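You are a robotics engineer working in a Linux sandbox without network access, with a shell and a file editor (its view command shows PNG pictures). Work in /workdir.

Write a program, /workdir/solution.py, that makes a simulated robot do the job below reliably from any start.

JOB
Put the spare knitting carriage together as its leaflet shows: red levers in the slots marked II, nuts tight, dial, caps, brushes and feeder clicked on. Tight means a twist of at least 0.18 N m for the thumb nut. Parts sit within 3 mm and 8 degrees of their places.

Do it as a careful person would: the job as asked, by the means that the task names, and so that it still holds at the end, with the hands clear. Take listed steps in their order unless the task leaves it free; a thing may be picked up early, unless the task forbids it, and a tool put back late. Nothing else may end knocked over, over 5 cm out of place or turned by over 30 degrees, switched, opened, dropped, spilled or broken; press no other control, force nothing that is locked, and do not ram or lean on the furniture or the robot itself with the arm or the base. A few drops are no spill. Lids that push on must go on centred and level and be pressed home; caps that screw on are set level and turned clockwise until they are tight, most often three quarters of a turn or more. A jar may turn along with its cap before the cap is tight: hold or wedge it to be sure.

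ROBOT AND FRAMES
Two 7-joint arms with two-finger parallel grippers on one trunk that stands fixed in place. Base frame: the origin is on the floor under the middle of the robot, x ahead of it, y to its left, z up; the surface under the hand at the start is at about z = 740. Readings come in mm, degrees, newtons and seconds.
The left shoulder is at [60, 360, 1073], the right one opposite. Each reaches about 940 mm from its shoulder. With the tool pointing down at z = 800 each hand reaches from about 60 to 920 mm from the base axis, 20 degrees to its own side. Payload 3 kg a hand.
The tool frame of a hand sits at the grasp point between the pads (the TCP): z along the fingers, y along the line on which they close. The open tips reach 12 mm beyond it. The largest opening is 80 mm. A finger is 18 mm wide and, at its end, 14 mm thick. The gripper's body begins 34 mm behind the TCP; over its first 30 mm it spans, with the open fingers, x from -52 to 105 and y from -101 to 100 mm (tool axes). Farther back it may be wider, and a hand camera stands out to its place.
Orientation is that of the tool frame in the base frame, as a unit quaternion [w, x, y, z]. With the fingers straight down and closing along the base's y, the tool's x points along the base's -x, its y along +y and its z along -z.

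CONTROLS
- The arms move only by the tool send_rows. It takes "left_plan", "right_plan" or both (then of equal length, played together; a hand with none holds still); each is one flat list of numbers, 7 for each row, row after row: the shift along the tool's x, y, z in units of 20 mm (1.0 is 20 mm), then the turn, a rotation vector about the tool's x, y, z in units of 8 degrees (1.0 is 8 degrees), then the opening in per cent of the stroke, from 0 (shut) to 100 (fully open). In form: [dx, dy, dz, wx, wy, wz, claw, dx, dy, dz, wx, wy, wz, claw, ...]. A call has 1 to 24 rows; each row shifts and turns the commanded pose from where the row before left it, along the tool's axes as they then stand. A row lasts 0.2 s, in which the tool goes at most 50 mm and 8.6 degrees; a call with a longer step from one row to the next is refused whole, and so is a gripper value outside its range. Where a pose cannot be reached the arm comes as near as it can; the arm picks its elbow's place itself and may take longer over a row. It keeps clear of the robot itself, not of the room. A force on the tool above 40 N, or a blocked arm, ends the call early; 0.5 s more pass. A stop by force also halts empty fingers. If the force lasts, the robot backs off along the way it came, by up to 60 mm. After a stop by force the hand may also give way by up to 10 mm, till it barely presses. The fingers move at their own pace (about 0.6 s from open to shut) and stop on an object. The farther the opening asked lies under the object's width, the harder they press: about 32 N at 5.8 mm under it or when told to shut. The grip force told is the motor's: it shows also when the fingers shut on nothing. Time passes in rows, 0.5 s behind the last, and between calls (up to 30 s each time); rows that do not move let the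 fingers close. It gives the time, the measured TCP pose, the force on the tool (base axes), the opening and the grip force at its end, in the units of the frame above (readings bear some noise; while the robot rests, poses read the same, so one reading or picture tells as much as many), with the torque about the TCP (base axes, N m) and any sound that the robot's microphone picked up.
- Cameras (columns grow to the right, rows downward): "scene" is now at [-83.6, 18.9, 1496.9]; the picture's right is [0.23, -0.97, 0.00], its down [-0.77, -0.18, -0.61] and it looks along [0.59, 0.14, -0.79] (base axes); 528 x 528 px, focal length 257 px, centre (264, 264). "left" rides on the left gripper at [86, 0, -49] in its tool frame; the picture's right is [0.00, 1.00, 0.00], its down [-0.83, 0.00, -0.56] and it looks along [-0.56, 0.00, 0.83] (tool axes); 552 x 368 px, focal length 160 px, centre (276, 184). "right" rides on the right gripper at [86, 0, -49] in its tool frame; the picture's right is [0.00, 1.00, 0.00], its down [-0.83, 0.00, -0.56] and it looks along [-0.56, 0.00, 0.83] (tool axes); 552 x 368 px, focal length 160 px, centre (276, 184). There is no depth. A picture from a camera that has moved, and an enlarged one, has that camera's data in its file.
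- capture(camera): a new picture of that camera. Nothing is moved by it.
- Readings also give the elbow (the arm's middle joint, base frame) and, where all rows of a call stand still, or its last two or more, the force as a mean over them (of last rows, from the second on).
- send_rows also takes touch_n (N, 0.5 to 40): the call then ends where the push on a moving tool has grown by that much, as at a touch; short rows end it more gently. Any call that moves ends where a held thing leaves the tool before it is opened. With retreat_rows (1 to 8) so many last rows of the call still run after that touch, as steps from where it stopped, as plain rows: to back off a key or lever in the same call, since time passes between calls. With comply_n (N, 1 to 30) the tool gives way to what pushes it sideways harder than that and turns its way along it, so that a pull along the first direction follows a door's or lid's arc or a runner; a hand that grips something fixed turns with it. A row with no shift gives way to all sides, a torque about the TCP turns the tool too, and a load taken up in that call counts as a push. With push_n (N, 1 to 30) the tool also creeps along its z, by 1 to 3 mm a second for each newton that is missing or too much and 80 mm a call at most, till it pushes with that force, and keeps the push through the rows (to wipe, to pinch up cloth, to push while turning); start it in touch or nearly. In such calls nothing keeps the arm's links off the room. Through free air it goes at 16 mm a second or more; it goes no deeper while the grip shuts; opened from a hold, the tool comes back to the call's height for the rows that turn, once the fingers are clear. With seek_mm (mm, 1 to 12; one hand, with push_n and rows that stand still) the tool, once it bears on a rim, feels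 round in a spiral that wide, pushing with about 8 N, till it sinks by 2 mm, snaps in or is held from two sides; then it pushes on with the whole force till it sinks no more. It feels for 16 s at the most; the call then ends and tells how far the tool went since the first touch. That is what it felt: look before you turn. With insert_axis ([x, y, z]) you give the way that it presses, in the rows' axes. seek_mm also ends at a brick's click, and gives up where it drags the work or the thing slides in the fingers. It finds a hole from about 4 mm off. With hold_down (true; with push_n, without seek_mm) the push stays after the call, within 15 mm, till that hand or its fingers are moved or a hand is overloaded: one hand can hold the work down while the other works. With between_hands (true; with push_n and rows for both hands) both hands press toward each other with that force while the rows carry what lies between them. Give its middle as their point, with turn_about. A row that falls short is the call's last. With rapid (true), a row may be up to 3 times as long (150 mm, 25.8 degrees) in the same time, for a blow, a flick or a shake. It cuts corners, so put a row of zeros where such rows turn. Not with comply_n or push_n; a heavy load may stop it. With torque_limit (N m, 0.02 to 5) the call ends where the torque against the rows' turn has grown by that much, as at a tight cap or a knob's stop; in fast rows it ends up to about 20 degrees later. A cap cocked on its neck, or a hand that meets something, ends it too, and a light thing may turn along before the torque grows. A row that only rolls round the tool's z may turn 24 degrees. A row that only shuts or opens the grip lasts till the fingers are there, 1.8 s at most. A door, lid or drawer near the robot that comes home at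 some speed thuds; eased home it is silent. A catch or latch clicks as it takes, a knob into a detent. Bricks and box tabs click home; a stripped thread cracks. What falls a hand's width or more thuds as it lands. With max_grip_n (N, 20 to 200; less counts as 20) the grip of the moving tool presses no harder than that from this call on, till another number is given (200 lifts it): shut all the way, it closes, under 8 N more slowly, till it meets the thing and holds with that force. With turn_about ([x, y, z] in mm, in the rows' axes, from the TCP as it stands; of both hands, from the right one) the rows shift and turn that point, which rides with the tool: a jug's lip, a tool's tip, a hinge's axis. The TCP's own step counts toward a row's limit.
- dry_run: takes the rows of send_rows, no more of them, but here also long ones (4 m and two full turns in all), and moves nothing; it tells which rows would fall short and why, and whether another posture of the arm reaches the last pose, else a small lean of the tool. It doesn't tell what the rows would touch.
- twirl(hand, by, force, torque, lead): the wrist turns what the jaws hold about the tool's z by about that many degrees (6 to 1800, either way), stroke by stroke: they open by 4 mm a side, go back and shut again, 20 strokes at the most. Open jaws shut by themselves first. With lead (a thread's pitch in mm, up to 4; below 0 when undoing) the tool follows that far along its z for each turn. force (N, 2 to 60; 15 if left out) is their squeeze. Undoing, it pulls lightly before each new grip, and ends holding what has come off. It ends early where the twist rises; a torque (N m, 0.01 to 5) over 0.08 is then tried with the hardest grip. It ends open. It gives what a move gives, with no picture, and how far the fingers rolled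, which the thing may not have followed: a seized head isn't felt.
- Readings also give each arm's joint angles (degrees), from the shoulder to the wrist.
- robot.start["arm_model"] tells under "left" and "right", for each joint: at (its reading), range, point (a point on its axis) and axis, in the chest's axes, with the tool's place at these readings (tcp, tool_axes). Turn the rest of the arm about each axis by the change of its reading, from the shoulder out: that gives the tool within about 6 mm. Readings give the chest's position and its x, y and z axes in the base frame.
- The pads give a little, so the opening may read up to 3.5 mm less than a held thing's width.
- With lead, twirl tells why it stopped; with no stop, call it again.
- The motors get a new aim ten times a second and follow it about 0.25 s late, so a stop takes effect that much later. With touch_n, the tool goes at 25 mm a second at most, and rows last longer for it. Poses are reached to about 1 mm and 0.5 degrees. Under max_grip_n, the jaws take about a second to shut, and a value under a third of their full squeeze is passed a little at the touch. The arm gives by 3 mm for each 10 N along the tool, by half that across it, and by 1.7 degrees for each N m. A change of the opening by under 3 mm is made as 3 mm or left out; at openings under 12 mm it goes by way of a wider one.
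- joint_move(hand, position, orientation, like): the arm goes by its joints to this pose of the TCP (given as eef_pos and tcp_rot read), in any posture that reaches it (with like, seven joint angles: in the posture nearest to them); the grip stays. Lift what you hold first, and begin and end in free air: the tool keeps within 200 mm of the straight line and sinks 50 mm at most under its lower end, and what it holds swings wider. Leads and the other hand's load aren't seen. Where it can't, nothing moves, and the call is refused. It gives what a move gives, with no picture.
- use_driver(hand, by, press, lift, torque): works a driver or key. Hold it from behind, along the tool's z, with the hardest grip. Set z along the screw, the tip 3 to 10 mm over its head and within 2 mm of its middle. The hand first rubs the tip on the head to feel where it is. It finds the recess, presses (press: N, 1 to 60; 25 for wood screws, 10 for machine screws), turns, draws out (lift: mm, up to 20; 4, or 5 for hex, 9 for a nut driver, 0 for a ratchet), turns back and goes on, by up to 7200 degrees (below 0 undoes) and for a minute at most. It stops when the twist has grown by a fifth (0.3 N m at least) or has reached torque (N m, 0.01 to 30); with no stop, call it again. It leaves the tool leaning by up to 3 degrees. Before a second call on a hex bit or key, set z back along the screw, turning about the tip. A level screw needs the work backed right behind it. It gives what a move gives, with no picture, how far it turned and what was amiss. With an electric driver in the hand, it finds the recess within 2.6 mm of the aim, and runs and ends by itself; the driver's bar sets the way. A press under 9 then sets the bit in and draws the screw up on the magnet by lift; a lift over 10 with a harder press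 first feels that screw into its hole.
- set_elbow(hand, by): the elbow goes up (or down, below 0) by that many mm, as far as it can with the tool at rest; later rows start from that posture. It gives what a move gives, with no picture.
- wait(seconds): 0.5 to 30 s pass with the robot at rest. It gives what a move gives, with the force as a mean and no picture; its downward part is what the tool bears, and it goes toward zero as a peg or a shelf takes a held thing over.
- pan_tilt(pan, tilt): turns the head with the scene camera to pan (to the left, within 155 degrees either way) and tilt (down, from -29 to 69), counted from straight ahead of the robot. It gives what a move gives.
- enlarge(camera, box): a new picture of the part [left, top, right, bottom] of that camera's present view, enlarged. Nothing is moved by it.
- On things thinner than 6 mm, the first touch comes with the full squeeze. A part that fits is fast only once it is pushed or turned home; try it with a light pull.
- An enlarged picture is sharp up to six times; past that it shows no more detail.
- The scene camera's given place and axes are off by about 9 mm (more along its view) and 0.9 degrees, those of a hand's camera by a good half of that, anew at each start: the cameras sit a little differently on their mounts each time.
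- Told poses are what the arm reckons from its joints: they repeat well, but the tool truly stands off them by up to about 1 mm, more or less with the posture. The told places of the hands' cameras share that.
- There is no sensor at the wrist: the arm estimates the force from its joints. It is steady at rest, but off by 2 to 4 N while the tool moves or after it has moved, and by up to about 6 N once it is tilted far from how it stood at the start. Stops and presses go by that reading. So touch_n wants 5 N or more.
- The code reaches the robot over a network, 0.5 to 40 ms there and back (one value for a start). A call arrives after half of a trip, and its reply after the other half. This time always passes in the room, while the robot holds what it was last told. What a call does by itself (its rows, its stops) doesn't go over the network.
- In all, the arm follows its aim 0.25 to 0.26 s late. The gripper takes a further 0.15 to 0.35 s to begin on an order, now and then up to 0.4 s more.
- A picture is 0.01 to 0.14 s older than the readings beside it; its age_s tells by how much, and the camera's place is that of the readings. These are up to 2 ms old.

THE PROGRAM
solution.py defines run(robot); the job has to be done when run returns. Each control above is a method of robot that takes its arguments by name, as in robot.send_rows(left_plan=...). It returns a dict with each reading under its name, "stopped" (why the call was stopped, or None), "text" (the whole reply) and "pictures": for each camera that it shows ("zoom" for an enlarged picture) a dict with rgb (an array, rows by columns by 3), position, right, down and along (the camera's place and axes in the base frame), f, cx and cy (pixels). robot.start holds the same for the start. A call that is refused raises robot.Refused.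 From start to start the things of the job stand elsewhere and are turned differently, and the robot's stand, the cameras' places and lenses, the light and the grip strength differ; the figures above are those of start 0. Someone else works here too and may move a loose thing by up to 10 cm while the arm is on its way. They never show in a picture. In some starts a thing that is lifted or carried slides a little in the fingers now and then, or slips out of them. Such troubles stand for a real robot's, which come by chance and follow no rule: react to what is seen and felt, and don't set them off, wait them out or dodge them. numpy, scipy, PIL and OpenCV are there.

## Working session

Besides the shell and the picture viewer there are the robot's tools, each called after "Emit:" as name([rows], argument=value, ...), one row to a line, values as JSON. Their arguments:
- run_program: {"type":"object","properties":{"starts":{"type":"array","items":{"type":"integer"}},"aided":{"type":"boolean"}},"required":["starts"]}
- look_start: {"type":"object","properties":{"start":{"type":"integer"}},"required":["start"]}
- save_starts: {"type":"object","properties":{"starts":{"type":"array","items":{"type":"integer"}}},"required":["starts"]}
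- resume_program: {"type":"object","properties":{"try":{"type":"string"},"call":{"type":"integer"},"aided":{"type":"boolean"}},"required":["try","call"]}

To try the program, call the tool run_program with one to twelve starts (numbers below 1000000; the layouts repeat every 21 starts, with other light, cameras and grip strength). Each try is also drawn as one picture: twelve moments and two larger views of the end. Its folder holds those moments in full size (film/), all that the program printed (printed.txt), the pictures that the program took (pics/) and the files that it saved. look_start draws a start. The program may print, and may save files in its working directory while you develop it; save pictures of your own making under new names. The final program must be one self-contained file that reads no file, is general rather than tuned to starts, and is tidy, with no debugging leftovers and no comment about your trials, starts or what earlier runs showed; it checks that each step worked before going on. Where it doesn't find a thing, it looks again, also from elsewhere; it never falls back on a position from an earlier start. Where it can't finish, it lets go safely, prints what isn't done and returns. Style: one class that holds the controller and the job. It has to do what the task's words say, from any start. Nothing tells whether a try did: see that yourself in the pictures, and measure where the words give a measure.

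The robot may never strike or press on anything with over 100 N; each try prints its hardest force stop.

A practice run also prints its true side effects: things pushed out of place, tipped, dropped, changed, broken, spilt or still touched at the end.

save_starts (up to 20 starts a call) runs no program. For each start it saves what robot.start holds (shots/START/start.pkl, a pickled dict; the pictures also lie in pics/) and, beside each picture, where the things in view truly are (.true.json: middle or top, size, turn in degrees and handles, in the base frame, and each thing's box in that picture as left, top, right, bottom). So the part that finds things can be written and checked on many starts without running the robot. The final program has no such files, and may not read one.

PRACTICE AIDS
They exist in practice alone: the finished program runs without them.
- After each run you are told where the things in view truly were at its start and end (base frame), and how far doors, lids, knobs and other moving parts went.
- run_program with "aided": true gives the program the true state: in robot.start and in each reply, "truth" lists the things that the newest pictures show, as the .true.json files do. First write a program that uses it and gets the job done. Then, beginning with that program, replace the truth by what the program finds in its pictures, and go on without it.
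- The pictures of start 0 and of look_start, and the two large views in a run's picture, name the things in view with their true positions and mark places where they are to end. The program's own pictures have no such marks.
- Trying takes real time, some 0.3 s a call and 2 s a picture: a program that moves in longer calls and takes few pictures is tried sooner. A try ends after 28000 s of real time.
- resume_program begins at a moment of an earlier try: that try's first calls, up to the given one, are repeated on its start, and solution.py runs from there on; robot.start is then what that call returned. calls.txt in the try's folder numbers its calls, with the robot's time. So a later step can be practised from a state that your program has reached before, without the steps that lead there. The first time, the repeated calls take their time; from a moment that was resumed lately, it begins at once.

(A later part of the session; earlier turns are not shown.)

Emit:
run_program(starts=[26,28,39,23,24,27,30,34])

```text
start 26: the program ran to its end; ended at 1846 s after 888 calls; force stops 0; side effects: none; picture: runs/028_start26/film.png
truly, at the start (base frame, mm): raising cam middle [575.0, -184.0, 747.0], turned 102.0 degrees; stitch cam middle [665.0, -207.0, 747.0], turned 13.0 degrees; stitch cam middle [725.0, -29.0, 747.0], turned -179.0 degrees; loose hold lever middle [483.0, -26.0, 756.0], turned -143.0 degrees; loose slip lever middle [627.0, -309.0, 756.0], turned 76.0 degrees; loose hold lever middle [842.0, -152.0, 756.0], turned -162.0 degrees; loose slip lever middle [626.0, -124.0, 756.0], turned 104.0 degrees; carriage cover middle [564.0, 545.0, 759.0], turned -105.0 degrees; dial ring middle [332.0, 45.0, 744.0], turned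 -71.0 degrees; loose carriage handle middle [748.0, 482.0, 766.0], turned -104.0 degrees; counter tripper middle [475.0, 123.0, 749.0], turned -122.0 degrees; sinker plate middle [345.0, 272.0, 747.0], turned 40.0 degrees; numbered dial middle [490.0, -99.0, 748.0], turned -157.0 degrees; handle cap middle [694.0, -90.0, 748.0], turned -174.0 degrees; handle cap middle [582.0, -275.0, 748.0], turned -136.0 degrees; thumb nut middle [754.0, 73.0, 750.0], turned 61.0 degrees
truly, at the end (base frame, mm): raising cam middle [693.0, 150.0, 769.0], turned -90.0 degrees; stitch cam middle [445.0, 19.0, 748.0], turned -5.0 degrees; stitch cam middle [634.0, 114.0, 769.0], turned -90.0 degrees; loose hold lever middle [630.0, 238.0, 778.0], turned 89.0 degrees; loose slip lever middle [627.0, -309.0, 756.0], turned 76.0 degrees; loose hold lever middle [713.0, -12.0, 745.0], turned -164.0 degrees; loose slip lever middle [626.0, -124.0, 756.0], turned 104.0 degrees; carriage cover middle [564.0, 545.0, 759.0], turned -105.0 degrees; dial ring middle [332.0, 45.0, 744.0], turned -71.0 degrees; loose carriage handle middle [748.0, 482.0, 766.0], turned -104.0 degrees; counter tripper middle [475.0, 123.0, 749.0], turned -122.0 degrees; sinker plate middle [345.0, 272.0, 747.0], turned 40.0 degrees; numbered dial middle [487.0, -103.0, 748.0], turned -157.0 degrees; handle cap middle [694.0, -90.0, 748.0], turned -174.0 degrees; handle cap middle [582.0, -275.0, 748.0], turned -136.0 degrees; thumb nut middle [502.0, -71.0, 752.0], turned 29.0 degrees
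 60  120s DROPPED the nut slipped out of the fingers [602.20 -31.50 794.00]
174  313s DROPPED the hold lever slipped out of the fingers [636.30 39.50 848.90]
214  423s TROUBLE misplaced stitch cam [0.01 71.01 0.96] 3.39
245  485s DROPPED the stitch cam slipped out of the fingers [632.00 114.80 835.40]
308  602s TROUBLE fit a stitch cam - the stitch cam did not go into its place
343  650s TROUBLE fit a stitch cam - the stitch cam did not go into its place
361  681s TROUBLE fit a stitch cam - the fingers did not close well on the stitch cam
420  771s TROUBLE fit a stitch cam - the stitch cam did not go into its place
457  861s TROUBLE fit a stitch cam - the stitch cam did not go into its place
489  929s TROUBLE fit a stitch cam - the stitch cam did not go into its place
525 1009s TROUBLE fit a stitch cam - the stitch cam did not go into its place
557 1076s TROUBLE fit a stitch cam - the stitch cam did not go into its place
594 1167s TROUBLE fit a stitch cam - the stitch cam did not go into its place
628 1247s TROUBLE fit a stitch cam - the stitch cam did not go into its place
665 1329s TROUBLE fit a stitch cam - the stitch cam did not go into its place
701 1411s TROUBLE fit a stitch cam - the stitch cam did not go into its place
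736 1491s TROUBLE fit a stitch cam - the stitch cam did not go into its place
773 1580s TROUBLE fit a stitch cam - the stitch cam did not go into its place
807 1661s TROUBLE fit a stitch cam - the stitch cam did not go into its place
844 1744s TROUBLE fit a stitch cam - the stitch cam did not go into its place
880 1828s TROUBLE fit a stitch cam - the stitch cam did not go into its place
Giving up: there seems to be no way to fit a stitch cam.
Not done: fit a stitch cam, fit a hold lever, fit a slip lever, fit a slip lever, fit a cover, fit a tripper, fit a ring, fit a dial, fit a handle, fit a cap, fit a cap, fit a sinker plate, fit a nut, run a nut down, fit a nut, run a nut down, tighten a nut, tighten a nut, fit a feeder, fit a brush, fit a brush.

start 28: the program ran to its end; ended at 4107 s after 2023 calls; force stops 0; side effects: none; picture: runs/028_start28/film.png
truly, at the start (base frame, mm): raising cam middle [482.0, 220.0, 747.0], turned 146.0 degrees; stitch cam middle [402.0, -131.0, 747.0], turned -81.0 degrees; stitch cam middle [881.0, -91.0, 747.0], turned -125.0 degrees; loose hold lever middle [378.0, 56.0, 756.0], turned 25.0 degrees; loose slip lever middle [891.0, -191.0, 756.0], turned -131.0 degrees; loose hold lever middle [499.0, 5.0, 756.0], turned 25.0 degrees; loose slip lever middle [733.0, -65.0, 756.0], turned 74.0 degrees; carriage cover middle [615.0, 491.0, 759.0], turned -95.0 degrees; dial ring middle [603.0, -243.0, 744.0], turned -27.0 degrees; loose carriage handle middle [863.0, 521.0, 766.0], turned 82.0 degrees; counter tripper middle [741.0, -271.0, 749.0], turned 177.0 degrees; sinker plate middle [394.0, 459.0, 758.0], turned 76.0 degrees; numbered dial middle [699.0, -350.0, 748.0], turned -39.0 degrees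; handle cap middle [384.0, -226.0, 748.0], turned 129.0 degrees; handle cap middle [448.0, 113.0, 748.0], turned 124.0 degrees; thumb nut middle [400.0, -41.0, 750.0], turned -18.0 degrees
truly, at the end (base frame, mm): raising cam middle [693.0, 150.0, 769.0], turned -90.0 degrees; stitch cam middle [632.0, 185.0, 769.0], turned -90.0 degrees; stitch cam middle [632.0, 113.0, 769.0], turned -90.0 degrees; loose hold lever middle [629.0, 238.0, 778.0], turned 90.0 degrees; loose slip lever middle [698.0, 62.0, 778.0], turned -90.0 degrees; loose hold lever middle [629.0, 62.0, 778.0], turned -90.0 degrees; loose slip lever middle [699.0, 237.0, 778.0], turned 90.0 degrees; carriage cover middle [662.0, 149.0, 781.0], turned -90.0 degrees; dial ring middle [638.0, 149.0, 790.0], turned -73.0 degrees; loose carriage handle middle [674.0, 150.0, 812.0], turned 90.0 degrees; counter tripper middle [714.0, 149.0, 795.0], turned -90.0 degrees; sinker plate middle [555.0, 151.0, 769.0], turned -90.0 degrees; numbered dial middle [638.0, 150.0, 803.0], turned -65.0 degrees; handle cap middle [674.0, 82.0, 802.0], turned -40.0 degrees; handle cap middle [674.0, 218.0, 802.0], turned 157.0 degrees; thumb nut middle [567.0, 107.0, 775.0], turned -6.0 degrees
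 59  125s DROPPED the stitch cam slipped out of the fingers [597.20 167.80 812.10]
125  244s DROPPED the stitch cam slipped out of the fingers [836.50 -101.90 788.80]
153  297s DROPPED the stitch cam slipped out of the fingers [699.90 -143.70 784.50]
206  394s DROPPED the raising cam slipped out of the fingers [683.70 152.20 833.90]
298  562s DROPPED the hold lever slipped out of the fingers [629.70 254.90 854.50]
430  821s DROPPED the hold lever slipped out of the fingers [629.90 47.30 829.00]
509 1014s DROPPED the brush slipped out of the fingers [494.90 -104.50 807.90]
651 1263s DROPPED the slip lever slipped out of the fingers [703.80 -22.40 833.20]
1003 2039s DROPPED the cover slipped out of the fingers [677.20 151.60 865.40]
1093 2228s TROUBLE misplaced hold lever [69.41 111.42 -16.28] 90.23
1183 2431s DROPPED the hold lever slipped out of the fingers [491.70 220.70 828.60]
1284 2613s TROUBLE fit a tripper - the tripper sits badly in the fingers
1305 2648s DROPPED the tripper slipped out of the fingers [706.50 131.70 844.00]
1504 3057s DROPPED the handle slipped out of the fingers [682.50 282.60 906.40]
1611 3270s DROPPED the cap slipped out of the fingers [583.50 131.30 863.50]
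1641 3325s DROPPED the cap slipped out of the fingers [649.20 207.30 861.40]
1762 3520s DROPPED the sinker plate slipped out of the fingers [396.30 379.00 818.90]
1813 3614s DROPPED the nut slipped out of the fingers [569.30 108.30 850.40]
1922 3882s DROPPED the nut slipped out of the fingers [367.40 69.50 794.70]
2023 4107s EXCEPTION Traceback (most recent call last):
  Fi "solution.py", line 1958, in assemble
    checkpoint(self)  #DEV
    ~~~~~~~~~~^^^^^^
  File "solution.py", line 2094, in checkpoint
    raise SystemExit('dev time limit')
SystemExit: dev time limit

start 39: the program ran to its end; ended at 899 s after 476 calls; force stops 15, the hardest at 54 N; side effects: none; picture: runs/028_start39/film.png
truly, at the start (base frame, mm): raising cam middle [589.0, -99.0, 747.0], turned 135.0 degrees; stitch cam middle [870.0, -116.0, 747.0], turned -63.0 degrees; stitch cam middle [844.0, -190.0, 747.0], turned 97.0 degrees; loose hold lever middle [455.0, 180.0, 756.0], turned 91.0 degrees; loose slip lever middle [502.0, 220.0, 756.0], turned -117.0 degrees; loose hold lever middle [365.0, -210.0, 756.0], turned -66.0 degrees; loose slip lever middle [520.0, -252.0, 756.0], turned 9.0 degrees; carriage cover middle [679.0, 468.0, 759.0], turned -89.0 degrees; dial ring middle [487.0, -155.0, 744.0], turned -131.0 degrees; loose carriage handle middle [889.0, 500.0, 766.0], turned -159.0 degrees; counter tripper middle [490.0, -338.0, 749.0], turned -71.0 degrees; sinker plate middle [413.0, 360.0, 747.0], turned -122.0 degrees; numbered dial middle [595.0, -269.0, 748.0], turned 110.0 degrees; handle cap middle [441.0, 50.0, 748.0], turned 175.0 degrees; thumb nut middle [758.0, 109.0, 750.0], turned -107.0 degrees; brush wheel middle [663.0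, -89.0, 749.0], turned -110.0 degrees
truly, at the end (base frame, mm): raising cam middle [582.0, 121.0, 776.0], turned 94.0 degrees; stitch cam middle [503.0, 74.0, 780.0], turned 76.0 degrees; stitch cam middle [482.0, 88.0, 769.0], turned -42.0 degrees; loose slip lever middle [487.0, 203.0, 756.0], turned -121.0 degrees; loose slip lever middle [520.0, -252.0, 756.0], turned 9.0 degrees; carriage cover middle [679.0, 468.0, 759.0], turned -89.0 degrees; dial ring middle [487.0, -155.0, 744.0], turned -131.0 degrees; loose carriage handle middle [889.0, 500.0, 766.0], turned -159.0 degrees; counter tripper middle [490.0, -338.0, 749.0], turned -71.0 degrees; sinker plate middle [413.0, 360.0, 747.0], turned -122.0 degrees; numbered dial middle [595.0, -269.0, 748.0], turned 110.0 degrees; handle cap middle [322.0, 53.0, 748.0], turned 66.0 degrees; thumb nut middle [696.0, -30.0, 750.0], turned -142.0 degrees; brush wheel middle [663.0, -89.0, 749.0], turned -110.0 degrees; thumb nut middle [355.0, -12.0, 750.0], turned -8.0 degrees; brush wheel middle [654.0, -348.0, 749.0], turned 2.0 degrees
 its limit at 52 N (the readings are from after the stop); the commanded pose is now the measured one)
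445  870s TROUBLE put down the stitch cam - the left hand did not arrive (the arm fell short)
447  871s TROUBLE put down the stitch cam - the left hand did not arrive (stopped in row 4 (left hand): the force on the tool passed its limit at 53 N (the readings are from after the stop); the commanded pose is now the measured one)
449  873s TROUBLE put down the stitch cam - the left hand did not arrive (the arm fell short)
451  874s TROUBLE put down the stitch cam - the left hand did not arrive (stopped in row 4 (left hand): the force on the tool passed its limit at 48 N (the readings are from after the stop); the commanded pose is now the measured one)
453  875s TROUBLE put down the stitch cam - the left hand did not arrive (the arm fell short)
455  877s TROUBLE put down the stitch cam - the left hand did not arrive (stopped in row 4 (left hand): the force on the tool passed its limit at 50 N (the readings are from after the stop); the commanded pose is now the measured one)
457  878s TROUBLE put down the stitch cam - the left hand did not arrive (the arm fell short)
459  879s TROUBLE put down the stitch cam - the left hand did not arrive (stopped in row 4 (left hand): the force on the tool passed its limit at 54 N (the readings are from after the stop); the commanded pose is now the measured one)
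461  881s TROUBLE put down the stitch cam - the left hand did not arrive (the arm fell short)
463  882s TROUBLE put down the stitch cam - the left hand did not arrive (stopped in row 4 (left hand): the force on the tool passed its limit at 50 N (the readings are from after the stop); the commanded pose is now the measured one)
465  883s TROUBLE put down the stitch cam - the left hand did not arrive (the arm fell short)
467  885s TROUBLE put down the stitch cam - the left hand did not arrive (stopped in row 4 (left hand): the force on the tool passed its limit at 47 N (the readings are from after the stop); the commanded pose is now the measured one)
Giving up: there seems to be no way to put down the stitch cam.
Not done: clear away the stitch cam, fit a stitch cam, fit a hold lever, fit a hold lever, fit a slip lever, fit a slip lever, fit a cover, fit a tripper, fit a ring, fit a dial, fit a handle, fit a cap, fit a cap, fit a sinker plate, fit a nut, run a nut down, fit a nut, run a nut down, tighten a nut, tighten a nut, fit a feeder, fit a brush, fit a brush.

start 23: the program ran to its end; ended at 1602 s after 928 calls; force stops 21, the hardest at 55 N; side effects: none; picture: runs/028_start23/film.png
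truly, at the start (base frame, mm): raising cam middle [475.0, -53.0, 747.0], turned -24.0 degrees; stitch cam middle [387.0, -161.0, 747.0], turned -35.0 degrees; stitch cam middle [562.0, -157.0, 747.0], turned 97.0 degrees; loose hold lever middle [813.0, -10.0, 756.0], turned 86.0 degrees; loose slip lever middle [564.0, -239.0, 756.0], turned -133.0 degrees; loose hold lever middle [886.0, -181.0, 756.0], turned 9.0 degrees; loose slip lever middle [847.0, -404.0, 756.0], turned 142.0 degrees; carriage cover middle [679.0, 444.0, 759.0], turned -86.0 degrees; dial ring middle [637.0, -220.0, 744.0], turned 85.0 degrees; loose carriage handle middle [930.0, 427.0, 766.0], turned 136.0 degrees; counter tripper middle [620.0, -301.0, 749.0], turned 27.0 degrees; sinker plate middle [425.0, 323.0, 753.0], turned 27.0 degrees; numbered dial middle [719.0, -421.0, 748.0], turned -25.0 degrees; handle cap middle [816.0, 175.0, 748.0], turned 96.0 degrees; handle cap middle [399.0, -261.0, 748.0], turned -139.0 degrees; thumb nut middle [511.0, 137.0, 750.0], turned -38.0 degrees
truly, at the end (base frame, mm): raising cam middle [720.0, 293.0, 770.0], turned -67.0 degrees; stitch cam middle [678.0, 236.0, 777.0], turned -67.0 degrees; stitch cam middle [650.0, 302.0, 769.0], turned -67.0 degrees; loose hold lever middle [627.0, 349.0, 772.0], turned 113.0 degrees; loose slip lever middle [691.0, 376.0, 769.0], turned 113.0 degrees; loose hold lever middle [696.0, 188.0, 791.0], turned -67.0 degrees; loose slip lever middle [759.0, 215.0, 788.0], turned -67.0 degrees; carriage cover middle [691.0, 282.0, 783.0], turned -67.0 degrees; dial ring middle [670.0, 274.0, 793.0], turned 63.0 degrees; loose carriage handle middle [702.0, 290.0, 813.0], turned 113.0 degrees; counter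 tripper middle [740.0, 304.0, 794.0], turned -67.0 degrees; sinker plate middle [425.0, 323.0, 753.0], turned 27.0 degrees; numbered dial middle [670.0, 275.0, 806.0], turned -58.0 degrees; handle cap middle [794.0, 323.0, 749.0], turned 83.0 degrees; handle cap middle [677.0, 351.0, 796.0], turned -100.0 degrees; thumb nut middle [511.0, 137.0, 750.0], turned -38.0 degrees
95 1574s TROUBLE put down the cap - the left hand did not arrive (stopped in row 5 (left hand): the force on the tool passed its limit at 42 N (the readings are from after the stop); the commanded pose is now the measured one)
897 1575s TROUBLE put down the cap - the left hand did not arrive (stopped in row 5 (left hand): the force on the tool passed its limit at 42 N (the readings are from after the stop); the commanded pose is now the measured one)
899 1577s TROUBLE put down the cap - the left hand did not arrive (the arm fell short)
901 1578s TROUBLE put down the cap - the left hand did not arrive (stopped in row 3 (left hand): the force on the tool passed its limit at 50 N (the readings are from after the stop); the commanded pose is now the measured one)
903 1580s TROUBLE put down the cap - the left hand did not arrive (the arm fell short)
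905 1581s TROUBLE put down the cap - the left hand did not arrive (stopped in row 3 (left hand): the force on the tool passed its limit at 54 N (the readings are from after the stop); the commanded pose is now the measured one)
907 1582s TROUBLE put down the cap - the left hand did not arrive (stopped in row 5 (left hand): the force on the tool passed its limit at 42 N (the readings are from after the stop); the commanded pose is now the measured one)
909 1584s TROUBLE put down the cap - the left hand did not arrive (the arm fell short)
911 1585s TROUBLE put down the cap - the left hand did not arrive (stopped in row 3 (left hand): the force on the tool passed its limit at 48 N (the readings are from after the stop); the commanded pose is now the measured one)
913 1586s TROUBLE put down the cap - the left hand did not arrive (the arm fell short)
915 1588s TROUBLE put down the cap - the left hand did not arrive (stopped in row 3 (left hand): the force on the tool passed its limit at 53 N (the readings are from after the stop); the commanded pose is now the measured one)
917 1589s TROUBLE put down the cap - the left hand did not arrive (stopped in row 5 (left hand): the force on the tool passed its limit at 43 N (the readings are from after the stop); the commanded pose is now the measured one)
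919 1591s TROUBLE put down the cap - the left hand did not arrive (the arm fell short)
Giving up: there seems to be no way to put down the cap.
Not done: clear away the cap, fit a cap, fit a sinker plate, fit a nut, run a nut down, fit a nut, run a nut down, tighten a nut, tighten a nut, fit a feeder, fit a brush, fit a brush.

start 24: the program ran to its end; ended at 2889 s after 1392 calls; force stops 0; side effects: none; picture: runs/028_start24/film.png
truly, at the start (base frame, mm): raising cam middle [493.0, -220.0, 747.0], turned -73.0 degrees; stitch cam middle [750.0, -140.0, 747.0], turned 158.0 degrees; stitch cam middle [394.0, -111.0, 747.0], turned 170.0 degrees; loose hold lever middle [609.0, -100.0, 756.0], turned -120.0 degrees; loose slip lever middle [405.0, 61.0, 756.0], turned 99.0 degrees; loose hold lever middle [821.0, -165.0, 756.0], turned -58.0 degrees; loose slip lever middle [403.0, -239.0, 756.0], turned -91.0 degrees; carriage cover middle [675.0, 540.0, 759.0], turned 85.0 degrees; dial ring middle [536.0, -73.0, 744.0], turned 113.0 degrees; loose carriage handle middle [854.0, 479.0, 766.0], turned -8.0 degrees; counter tripper middle [718.0, -227.0, 749.0], turned 99.0 degrees; sinker plate middle [404.0, 445.0, 757.0], turned -58.0 degrees; numbered dial middle [906.0, -192.0, 748.0], turned 80.0 degrees; handle cap middle [708.0, -285.0, 748.0], turned -71.0 degrees; handle cap middle [550.0, -283.0, 748.0], turned 107.0 degrees; thumb nut middle [485.0, 23.0, 750.0], turned -23.0 degrees
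truly, at the end (base frame, mm): raising cam middle [694.0, 150.0, 769.0], turned -90.0 degrees; stitch cam middle [634.0, 114.0, 769.0], turned -90.0 degrees; stitch cam middle [445.0, 120.0, 748.0], turned -139.0 degrees; loose hold lever middle [631.0, 62.0, 778.0], turned -90.0 degrees; loose slip lever middle [544.0, 358.0, 756.0], turned -7.0 degrees; loose hold lever middle [631.0, 238.0, 778.0], turned 90.0 degrees; loose slip lever middle [580.0, 71.0, 761.0], turned 3.0 degrees; carriage cover middle [675.0, 540.0, 759.0], turned 85.0 degrees; dial ring middle [534.0, -77.0, 744.0], turned 114.0 degrees; loose carriage handle middle [854.0, 479.0, 766.0], turned -8.0 degrees; counter tripper middle [718.0, -227.0, 749.0], turned 99.0 degrees; sinker plate middle [404.0, 445.0, 757.0], turned -58.0 degrees; numbered dial middle [906.0, -192.0, 748.0], turned 80.0 degrees; handle cap middle [708.0, -285.0, 748.0], turned -71.0 degrees; handle cap middle [550.0, -283.0, 748.0], turned 107.0 degrees; thumb nut middle [485.0, 23.0, 750.0], turned -23.0 degrees
 83  160s DROPPED the stitch cam slipped out of the fingers [635.10 113.00 823.00]
145  257s DROPPED the raising cam slipped out of the fingers [622.60 21.40 828.20]
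212  374s DROPPED the hold lever slipped out of the fingers [588.10 180.00 843.50]
290  558s DROPPED the hold lever slipped out of the fingers [729.50 -150.80 800.60]
685 1436s DROPPED the slip lever slipped out of the fingers [647.10 221.90 880.50]
753 1551s DROPPED the slip lever slipped out of the fingers [638.30 150.00 872.40]
910 1948s TROUBLE misplaced stitch cam [0.44 72.42 -0.34] 2.54
965 2038s TROUBLE fit a stitch cam - the stitch cam did not go into its place
1016 2119s TROUBLE fit a stitch cam - the stitch cam did not go into its place
1021 2126s DROPPED the stitch cam slipped out of the fingers [445.20 119.70 801.90]
1084 2231s TROUBLE fit a stitch cam - the stitch cam did not go into its place
1132 2333s TROUBLE fit a stitch cam - the stitch cam did not go into its place
1180 2433s TROUBLE fit a stitch cam - the stitch cam did not go into its place
1231 2541s TROUBLE fit a stitch cam - the stitch cam did not go into its place
1284 2656s TROUBLE fit a stitch cam - the stitch cam did not go into its place
1335 2768s TROUBLE fit a stitch cam - the stitch cam did not go into its place
1383 2871s TROUBLE fit a stitch cam - the stitch cam did not go into its place
Giving up: there seems to be no way to check the hold lever.
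Not done: check the hold lever, fit a stitch cam, fit a slip lever, fit a slip lever, fit a cover, fit a tripper, fit a ring, fit a dial, fit a handle, fit a cap, fit a cap, fit a sinker plate, fit a nut, run a nut down, fit a nut, run a nut down, tighten a nut, tighten a nut, fit a feeder, fit a brush, fit a brush.

start 27: the program ran to its end; ended at 2342 s after 1336 calls; force stops 0; side effects: none; picture: runs/028_start27/film.png
truly, at the start (base frame, mm): raising cam middle [423.0, 174.0, 747.0], turned -57.0 degrees; stitch cam middle [487.0, 36.0, 747.0], turned -65.0 degrees; stitch cam middle [472.0, -42.0, 747.0], turned 141.0 degrees; loose hold lever middle [619.0, -133.0, 756.0], turned -160.0 degrees; loose slip lever middle [545.0, -36.0, 756.0], turned 69.0 degrees; loose hold lever middle [442.0, 107.0, 756.0], turned -164.0 degrees; loose slip lever middle [563.0, 80.0, 756.0], turned -165.0 degrees; carriage cover middle [682.0, 557.0, 759.0], turned -72.0 degrees; dial ring middle [650.0, 27.0, 744.0], turned -75.0 degrees; loose carriage handle middle [841.0, 644.0, 766.0], turned -65.0 degrees; counter tripper middle [690.0, -179.0, 749.0], turned 76.0 degrees; sinker plate middle [423.0, 369.0, 747.0], turned 75.0 degrees; numbered dial middle [322.0, 31.0, 748.0], turned 59.0 degrees; handle cap middle [744.0, 0.0, 748.0], turned 106.0 degrees; handle cap middle [567.0, -158.0, 748.0], turned -20.0 degrees; thumb nut middle [624.0, -182.0, 750.0], turned -161.0 degrees
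truly, at the end (base frame, mm): raising cam middle [694.0, 251.0, 769.0], turned -90.0 degrees; stitch cam middle [633.0, 287.0, 769.0], turned -90.0 degrees; stitch cam middle [633.0, 215.0, 769.0], turned -90.0 degrees; loose hold lever middle [630.0, 162.0, 778.0], turned -90.0 degrees; loose slip lever middle [699.0, 162.0, 778.0], turned -90.0 degrees; loose hold lever middle [630.0, 339.0, 778.0], turned 90.0 degrees; loose slip lever middle [700.0, 339.0, 778.0], turned 90.0 degrees; carriage cover middle [663.0, 251.0, 781.0], turned -90.0 degrees; dial ring middle [639.0, 250.0, 790.0], turned -12.0 degrees; loose carriage handle middle [675.0, 250.0, 812.0], turned -90.0 degrees; counter tripper middle [716.0, 251.0, 795.0], turned -90.0 degrees; sinker plate middle [423.0, 369.0, 747.0], turned 75.0 degrees; numbered dial middle [640.0, 250.0, 803.0], turned 145.0 degrees; handle cap middle [744.0, 0.0, 748.0], turned 106.0 degrees; handle cap middle [645.0, 495.0, 748.0], turned 67.0 degrees; thumb nut middle [624.0, -182.0, 750.0], turned -161.0 degrees
 80  153s DROPPED the stitch cam slipped out of the fingers [627.30 205.50 827.60]
183  338s DROPPED the hold lever slipped out of the fingers [585.40 298.20 859.80]
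262  476s DROPPED the hold lever slipped out of the fingers [623.60 70.50 833.70]
337  604s DROPPED the slip lever slipped out of the fingers [643.40 215.20 861.70]
450  817s DROPPED the cover slipped out of the fingers [675.40 258.80 883.30]
708 1275s DROPPED the cap slipped out of the fingers [621.90 287.70 850.90]
772 1397s TROUBLE fit a cap - the cap did not go into its place
814 1478s TROUBLE fit a cap - the cap did not go into its place
856 1558s TROUBLE fit a cap - the cap did not go into its place
899 1642s TROUBLE fit a cap - the cap did not go into its place
942 1724s TROUBLE fit a cap - the cap did not go into its place
984 1805s TROUBLE fit a cap - the cap did not go into its place
1027 1888s TROUBLE fit a cap - the cap did not go into its place
Giving up: there seems to be no way to fit a cap.
Not done: fit a cap, fit a cap, fit a sinker plate, fit a nut, run a nut down, fit a nut, run a nut down, tighten a nut, tighten a nut, fit a feeder, fit a brush, fit a brush.

start 30: the program ran to its end; ended at 2322 s after 1073 calls; force stops 0; side effects: none; picture: runs/028_start30/film.png
truly, at the start (base frame, mm): raising cam middle [625.0, 6.0, 747.0], turned 17.0 degrees; stitch cam middle [762.0, -64.0, 747.0], turned -3.0 degrees; stitch cam middle [467.0, -1.0, 747.0], turned 36.0 degrees; loose hold lever middle [469.0, 247.0, 756.0], turned 30.0 degrees; loose slip lever middle [860.0, -58.0, 756.0], turned -85.0 degrees; loose hold lever middle [334.0, 40.0, 756.0], turned -57.0 degrees; loose slip lever middle [620.0, -67.0, 756.0], turned 137.0 degrees; carriage cover middle [665.0, 611.0, 759.0], turned 78.0 degrees; dial ring middle [519.0, -178.0, 744.0], turned -178.0 degrees; loose carriage handle middle [889.0, 589.0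, 766.0], turned -116.0 degrees; counter tripper middle [438.0, -122.0, 749.0], turned 151.0 degrees; sinker plate middle [347.0, 428.0, 747.0], turned 166.0 degrees; numbered dial middle [334.0, -49.0, 748.0], turned -60.0 degrees; handle cap middle [483.0, 117.0, 748.0], turned 122.0 degrees; handle cap middle [501.0, 54.0, 748.0], turned -10.0 degrees; thumb nut middle [753.0, 327.0, 750.0], turned 80.0 degrees
truly, at the end (base frame, mm): raising cam middle [692.0, 250.0, 769.0], turned -90.0 degrees; stitch cam middle [632.0, 214.0, 769.0], turned -90.0 degrees; stitch cam middle [632.0, 286.0, 769.0], turned -90.0 degrees; loose hold lever middle [599.0, 439.0, 745.0], turned -146.0 degrees; loose slip lever middle [860.0, -58.0, 756.0], turned -85.0 degrees; loose hold lever middle [479.0, 117.0, 745.0], turned -179.0 degrees; loose slip lever middle [611.0, -16.0, 756.0], turned -33.0 degrees; carriage cover middle [665.0, 611.0, 759.0], turned 78.0 degrees; dial ring middle [519.0, -178.0, 744.0], turned -178.0 degrees; loose carriage handle middle [889.0, 589.0, 766.0], turned -116.0 degrees; counter tripper middle [438.0, -122.0, 749.0], turned 151.0 degrees; sinker plate middle [347.0, 428.0, 747.0], turned 166.0 degrees; numbered dial middle [334.0, -49.0, 748.0], turned -60.0 degrees; handle cap middle [482.0, 121.0, 748.0], turned 121.0 degrees; handle cap middle [501.0, 54.0, 748.0], turned -10.0 degrees; thumb nut middle [753.0, 327.0, 750.0], turned 80.0 degrees
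 79  151s DROPPED the stitch cam slipped out of the fingers [623.30 151.60 819.40]
167  342s DROPPED the raising cam slipped out of the fingers [608.10 150.30 831.60]
232  448s DROPPED the hold lever slipped out of the fingers [622.90 348.00 850.70]
908 1939s DROPPED the slip lever slipped out of the fingers [668.60 210.60 885.20]
1013 2164s TROUBLE misplaced hold lever [-44.32 -29.37 5.09] 95.28
1028 2216s DROPPED the hold lever slipped out of the fingers [523.40 63.20 825.70]
1055 2276s TROUBLE fit a hold lever - the fingers did not close well on the hold lever
Giving up: there seems to be no way to fit a hold lever.
Not done: fit a hold lever, fit a slip lever, fit a slip lever, fit a cover, fit a tripper, fit a ring, fit a dial, fit a handle, fit a cap, fit a cap, fit a sinker plate, fit a nut, run a nut down, fit a nut, run a nut down, tighten a nut, tighten a nut, fit a feeder, fit a brush, fit a brush.

start 34: the program ran to its end; ended at 905 s after 390 calls; force stops 0; side effects: none; picture: runs/028_start34/film.png
truly, at the start (base frame, mm): raising cam middle [767.0, 6.0, 747.0], turned -105.0 degrees; stitch cam middle [749.0, -68.0, 747.0], turned -167.0 degrees; stitch cam middle [531.0, 57.0, 747.0], turned -62.0 degrees; loose hold lever middle [687.0, 42.0, 756.0], turned -144.0 degrees; loose slip lever middle [646.0, -139.0, 756.0], turned -156.0 degrees; loose hold lever middle [825.0, -13.0, 756.0], turned -40.0 degrees; loose slip lever middle [362.0, 108.0, 756.0], turned 51.0 degrees; carriage cover middle [717.0, 632.0, 759.0], turned 105.0 degrees; dial ring middle [830.0, -195.0, 744.0], turned -101.0 degrees; loose carriage handle middle [873.0, 592.0, 766.0], turned 91.0 degrees; counter tripper middle [417.0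, -70.0, 749.0], turned -173.0 degrees; sinker plate middle [427.0, 359.0, 747.0], turned -100.0 degrees; numbered dial middle [859.0, -118.0, 748.0], turned 102.0 degrees; handle cap middle [657.0, 120.0, 748.0], turned 60.0 degrees; handle cap middle [683.0, -197.0, 748.0], turned -112.0 degrees; thumb nut middle [717.0, -119.0, 750.0], turned -167.0 degrees
truly, at the end (base frame, mm): raising cam middle [776.0, 247.0, 753.0], turned -98.0 degrees; stitch cam middle [633.0, 265.0, 769.0], turned -90.0 degrees; stitch cam middle [633.0, 336.0, 769.0], turned -90.0 degrees; loose hold lever middle [687.0, 42.0, 756.0], turned -144.0 degrees; loose slip lever middle [646.0, -139.0, 756.0], turned -156.0 degrees; loose hold lever middle [825.0, -13.0, 756.0], turned -40.0 degrees; loose slip lever middle [362.0, 108.0, 756.0], turned 51.0 degrees; carriage cover middle [717.0, 632.0, 759.0], turned 105.0 degrees; dial ring middle [830.0, -195.0, 744.0], turned -101.0 degrees; loose carriage handle middle [873.0, 592.0, 766.0], turned 91.0 degrees; counter tripper middle [417.0, -70.0, 749.0], turned -173.0 degrees; sinker plate middle [427.0, 359.0, 747.0], turned -100.0 degrees; numbered dial middle [859.0, -118.0, 748.0], turned 102.0 degrees; handle cap middle [657.0, 120.0, 748.0], turned 60.0 degrees; handle cap middle [683.0, -197.0, 748.0], turned -112.0 degrees; thumb nut middle [717.0, -119.0, 750.0], turned -167.0 degrees
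 99  178s DROPPED the raising cam slipped out of the fingers [693.50 302.50 832.40]
136  257s TROUBLE fit a raising cam - the fingers cannot get at the raising cam
150  296s TROUBLE fit a raising cam - the fingers cannot get at the raising cam
164  336s TROUBLE fit a raising cam - the fingers cannot get at the raising cam
178  374s TROUBLE fit a raising cam - the fingers cannot get at the raising cam
192  409s TROUBLE fit a raising cam - the fingers cannot get at the raising cam
206  445s TROUBLE fit a raising cam - the fingers cannot get at the raising cam
220  479s TROUBLE fit a raising cam - the fingers cannot get at the raising cam
234  514s TROUBLE fit a raising cam - the fingers cannot get at the raising cam
248  548s TROUBLE fit a raising cam - the fingers cannot get at the raising cam
262  582s TROUBLE fit a raising cam - the fingers cannot get at the raising cam
276  616s TROUBLE fit a raising cam - the fingers cannot get at the raising cam
290  650s TROUBLE fit a raising cam - the fingers cannot get at the raising cam
304  684s TROUBLE fit a raising cam - the fingers cannot get at the raising cam
318  718s TROUBLE fit a raising cam - the fingers cannot get at the raising cam
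332  753s TROUBLE fit a raising cam - the fingers cannot get at the raising cam
346  787s TROUBLE fit a raising cam - the fingers cannot get at the raising cam
360  821s TROUBLE fit a raising cam - the fingers cannot get at the raising cam
374  855s TROUBLE fit a raising cam - the fingers cannot get at the raising cam
Giving up: there seems to be no way to fit a raising cam.
Not done: fit a raising cam, fit a hold lever, fit a hold lever, fit a slip lever, fit a slip lever, fit a cover, fit a tripper, fit a ring, fit a dial, fit a handle, fit a cap, fit a cap, fit a sinker plate, fit a nut, run a nut down, fit a nut, run a nut down, tighten a nut, tighten a nut, fit a feeder, fit a brush, fit a brush.
```

```bash
cd /workdir; wc -l src/*; ls dev runs | head -120
```

```text
   214 src/a_geom.py
   238 src/b_vision.py
   433 src/c_things.py
   519 src/d_job.py
   602 src/e_job.py
   115 src/z_dev.py
  2121 total
dev:
base.py
build.py
cal0.py
cal1.py
cal2.py
cal3.py
cal4.py
cal5.py
cal6.py
calls.py
col1.py
dump_hold.py
e1.py
e2.py
e3.py
e4.py
e5.py
e6.py
ed.py
far.py
fitdev.py
geo.py
lays.pkl
lays.py
lib.py
mont.py
mosaic.py
old_geom.py
path.py
plan1.py
plan2.py
plan3.py
replay.py
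settle.py
settle2.py
src_v1
src_v2
src_v3
src_v4
stats.py
sv1.py
sv2.py
t_brush.py
t_brush2.py
t_cal.py
t_cal2.py
t_fail.py
t_handle.py
t_hold.py
t_lay.py
t_mem.py
t_pass.py
t_pin.py
t_pin2.py
t_why.py
t_wrist.py
x_drop.py
x_nut.py
x_side.py
x_wrist.py

runs:
002_start1
003_start0
004_start0
005_start0
006_start0
007_start0
008_start0
008_start1
008_start16
009_start10
009_start2
009_start3
009_start4
009_start5
009_start6
009_start7
009_start8
009_start9
010_start11
010_start12
010_start13
010_start14
010_start15
010_start17
010_start18
010_start19
011_start0
012_start0
013_start0
014_start0
015_start0
016_start0
017_start0
018_start0
019_start0
020_start0
021_start0
021_start1
021_start10
021_start16
021_start2
022_start2
023_start0
023_start1
023_start10
023_start16
023_start2
023_start3
024_start16
024_start19
024_start4
024_start6
025_start0
026_start0
026_start1
026_start10
026_start14
```

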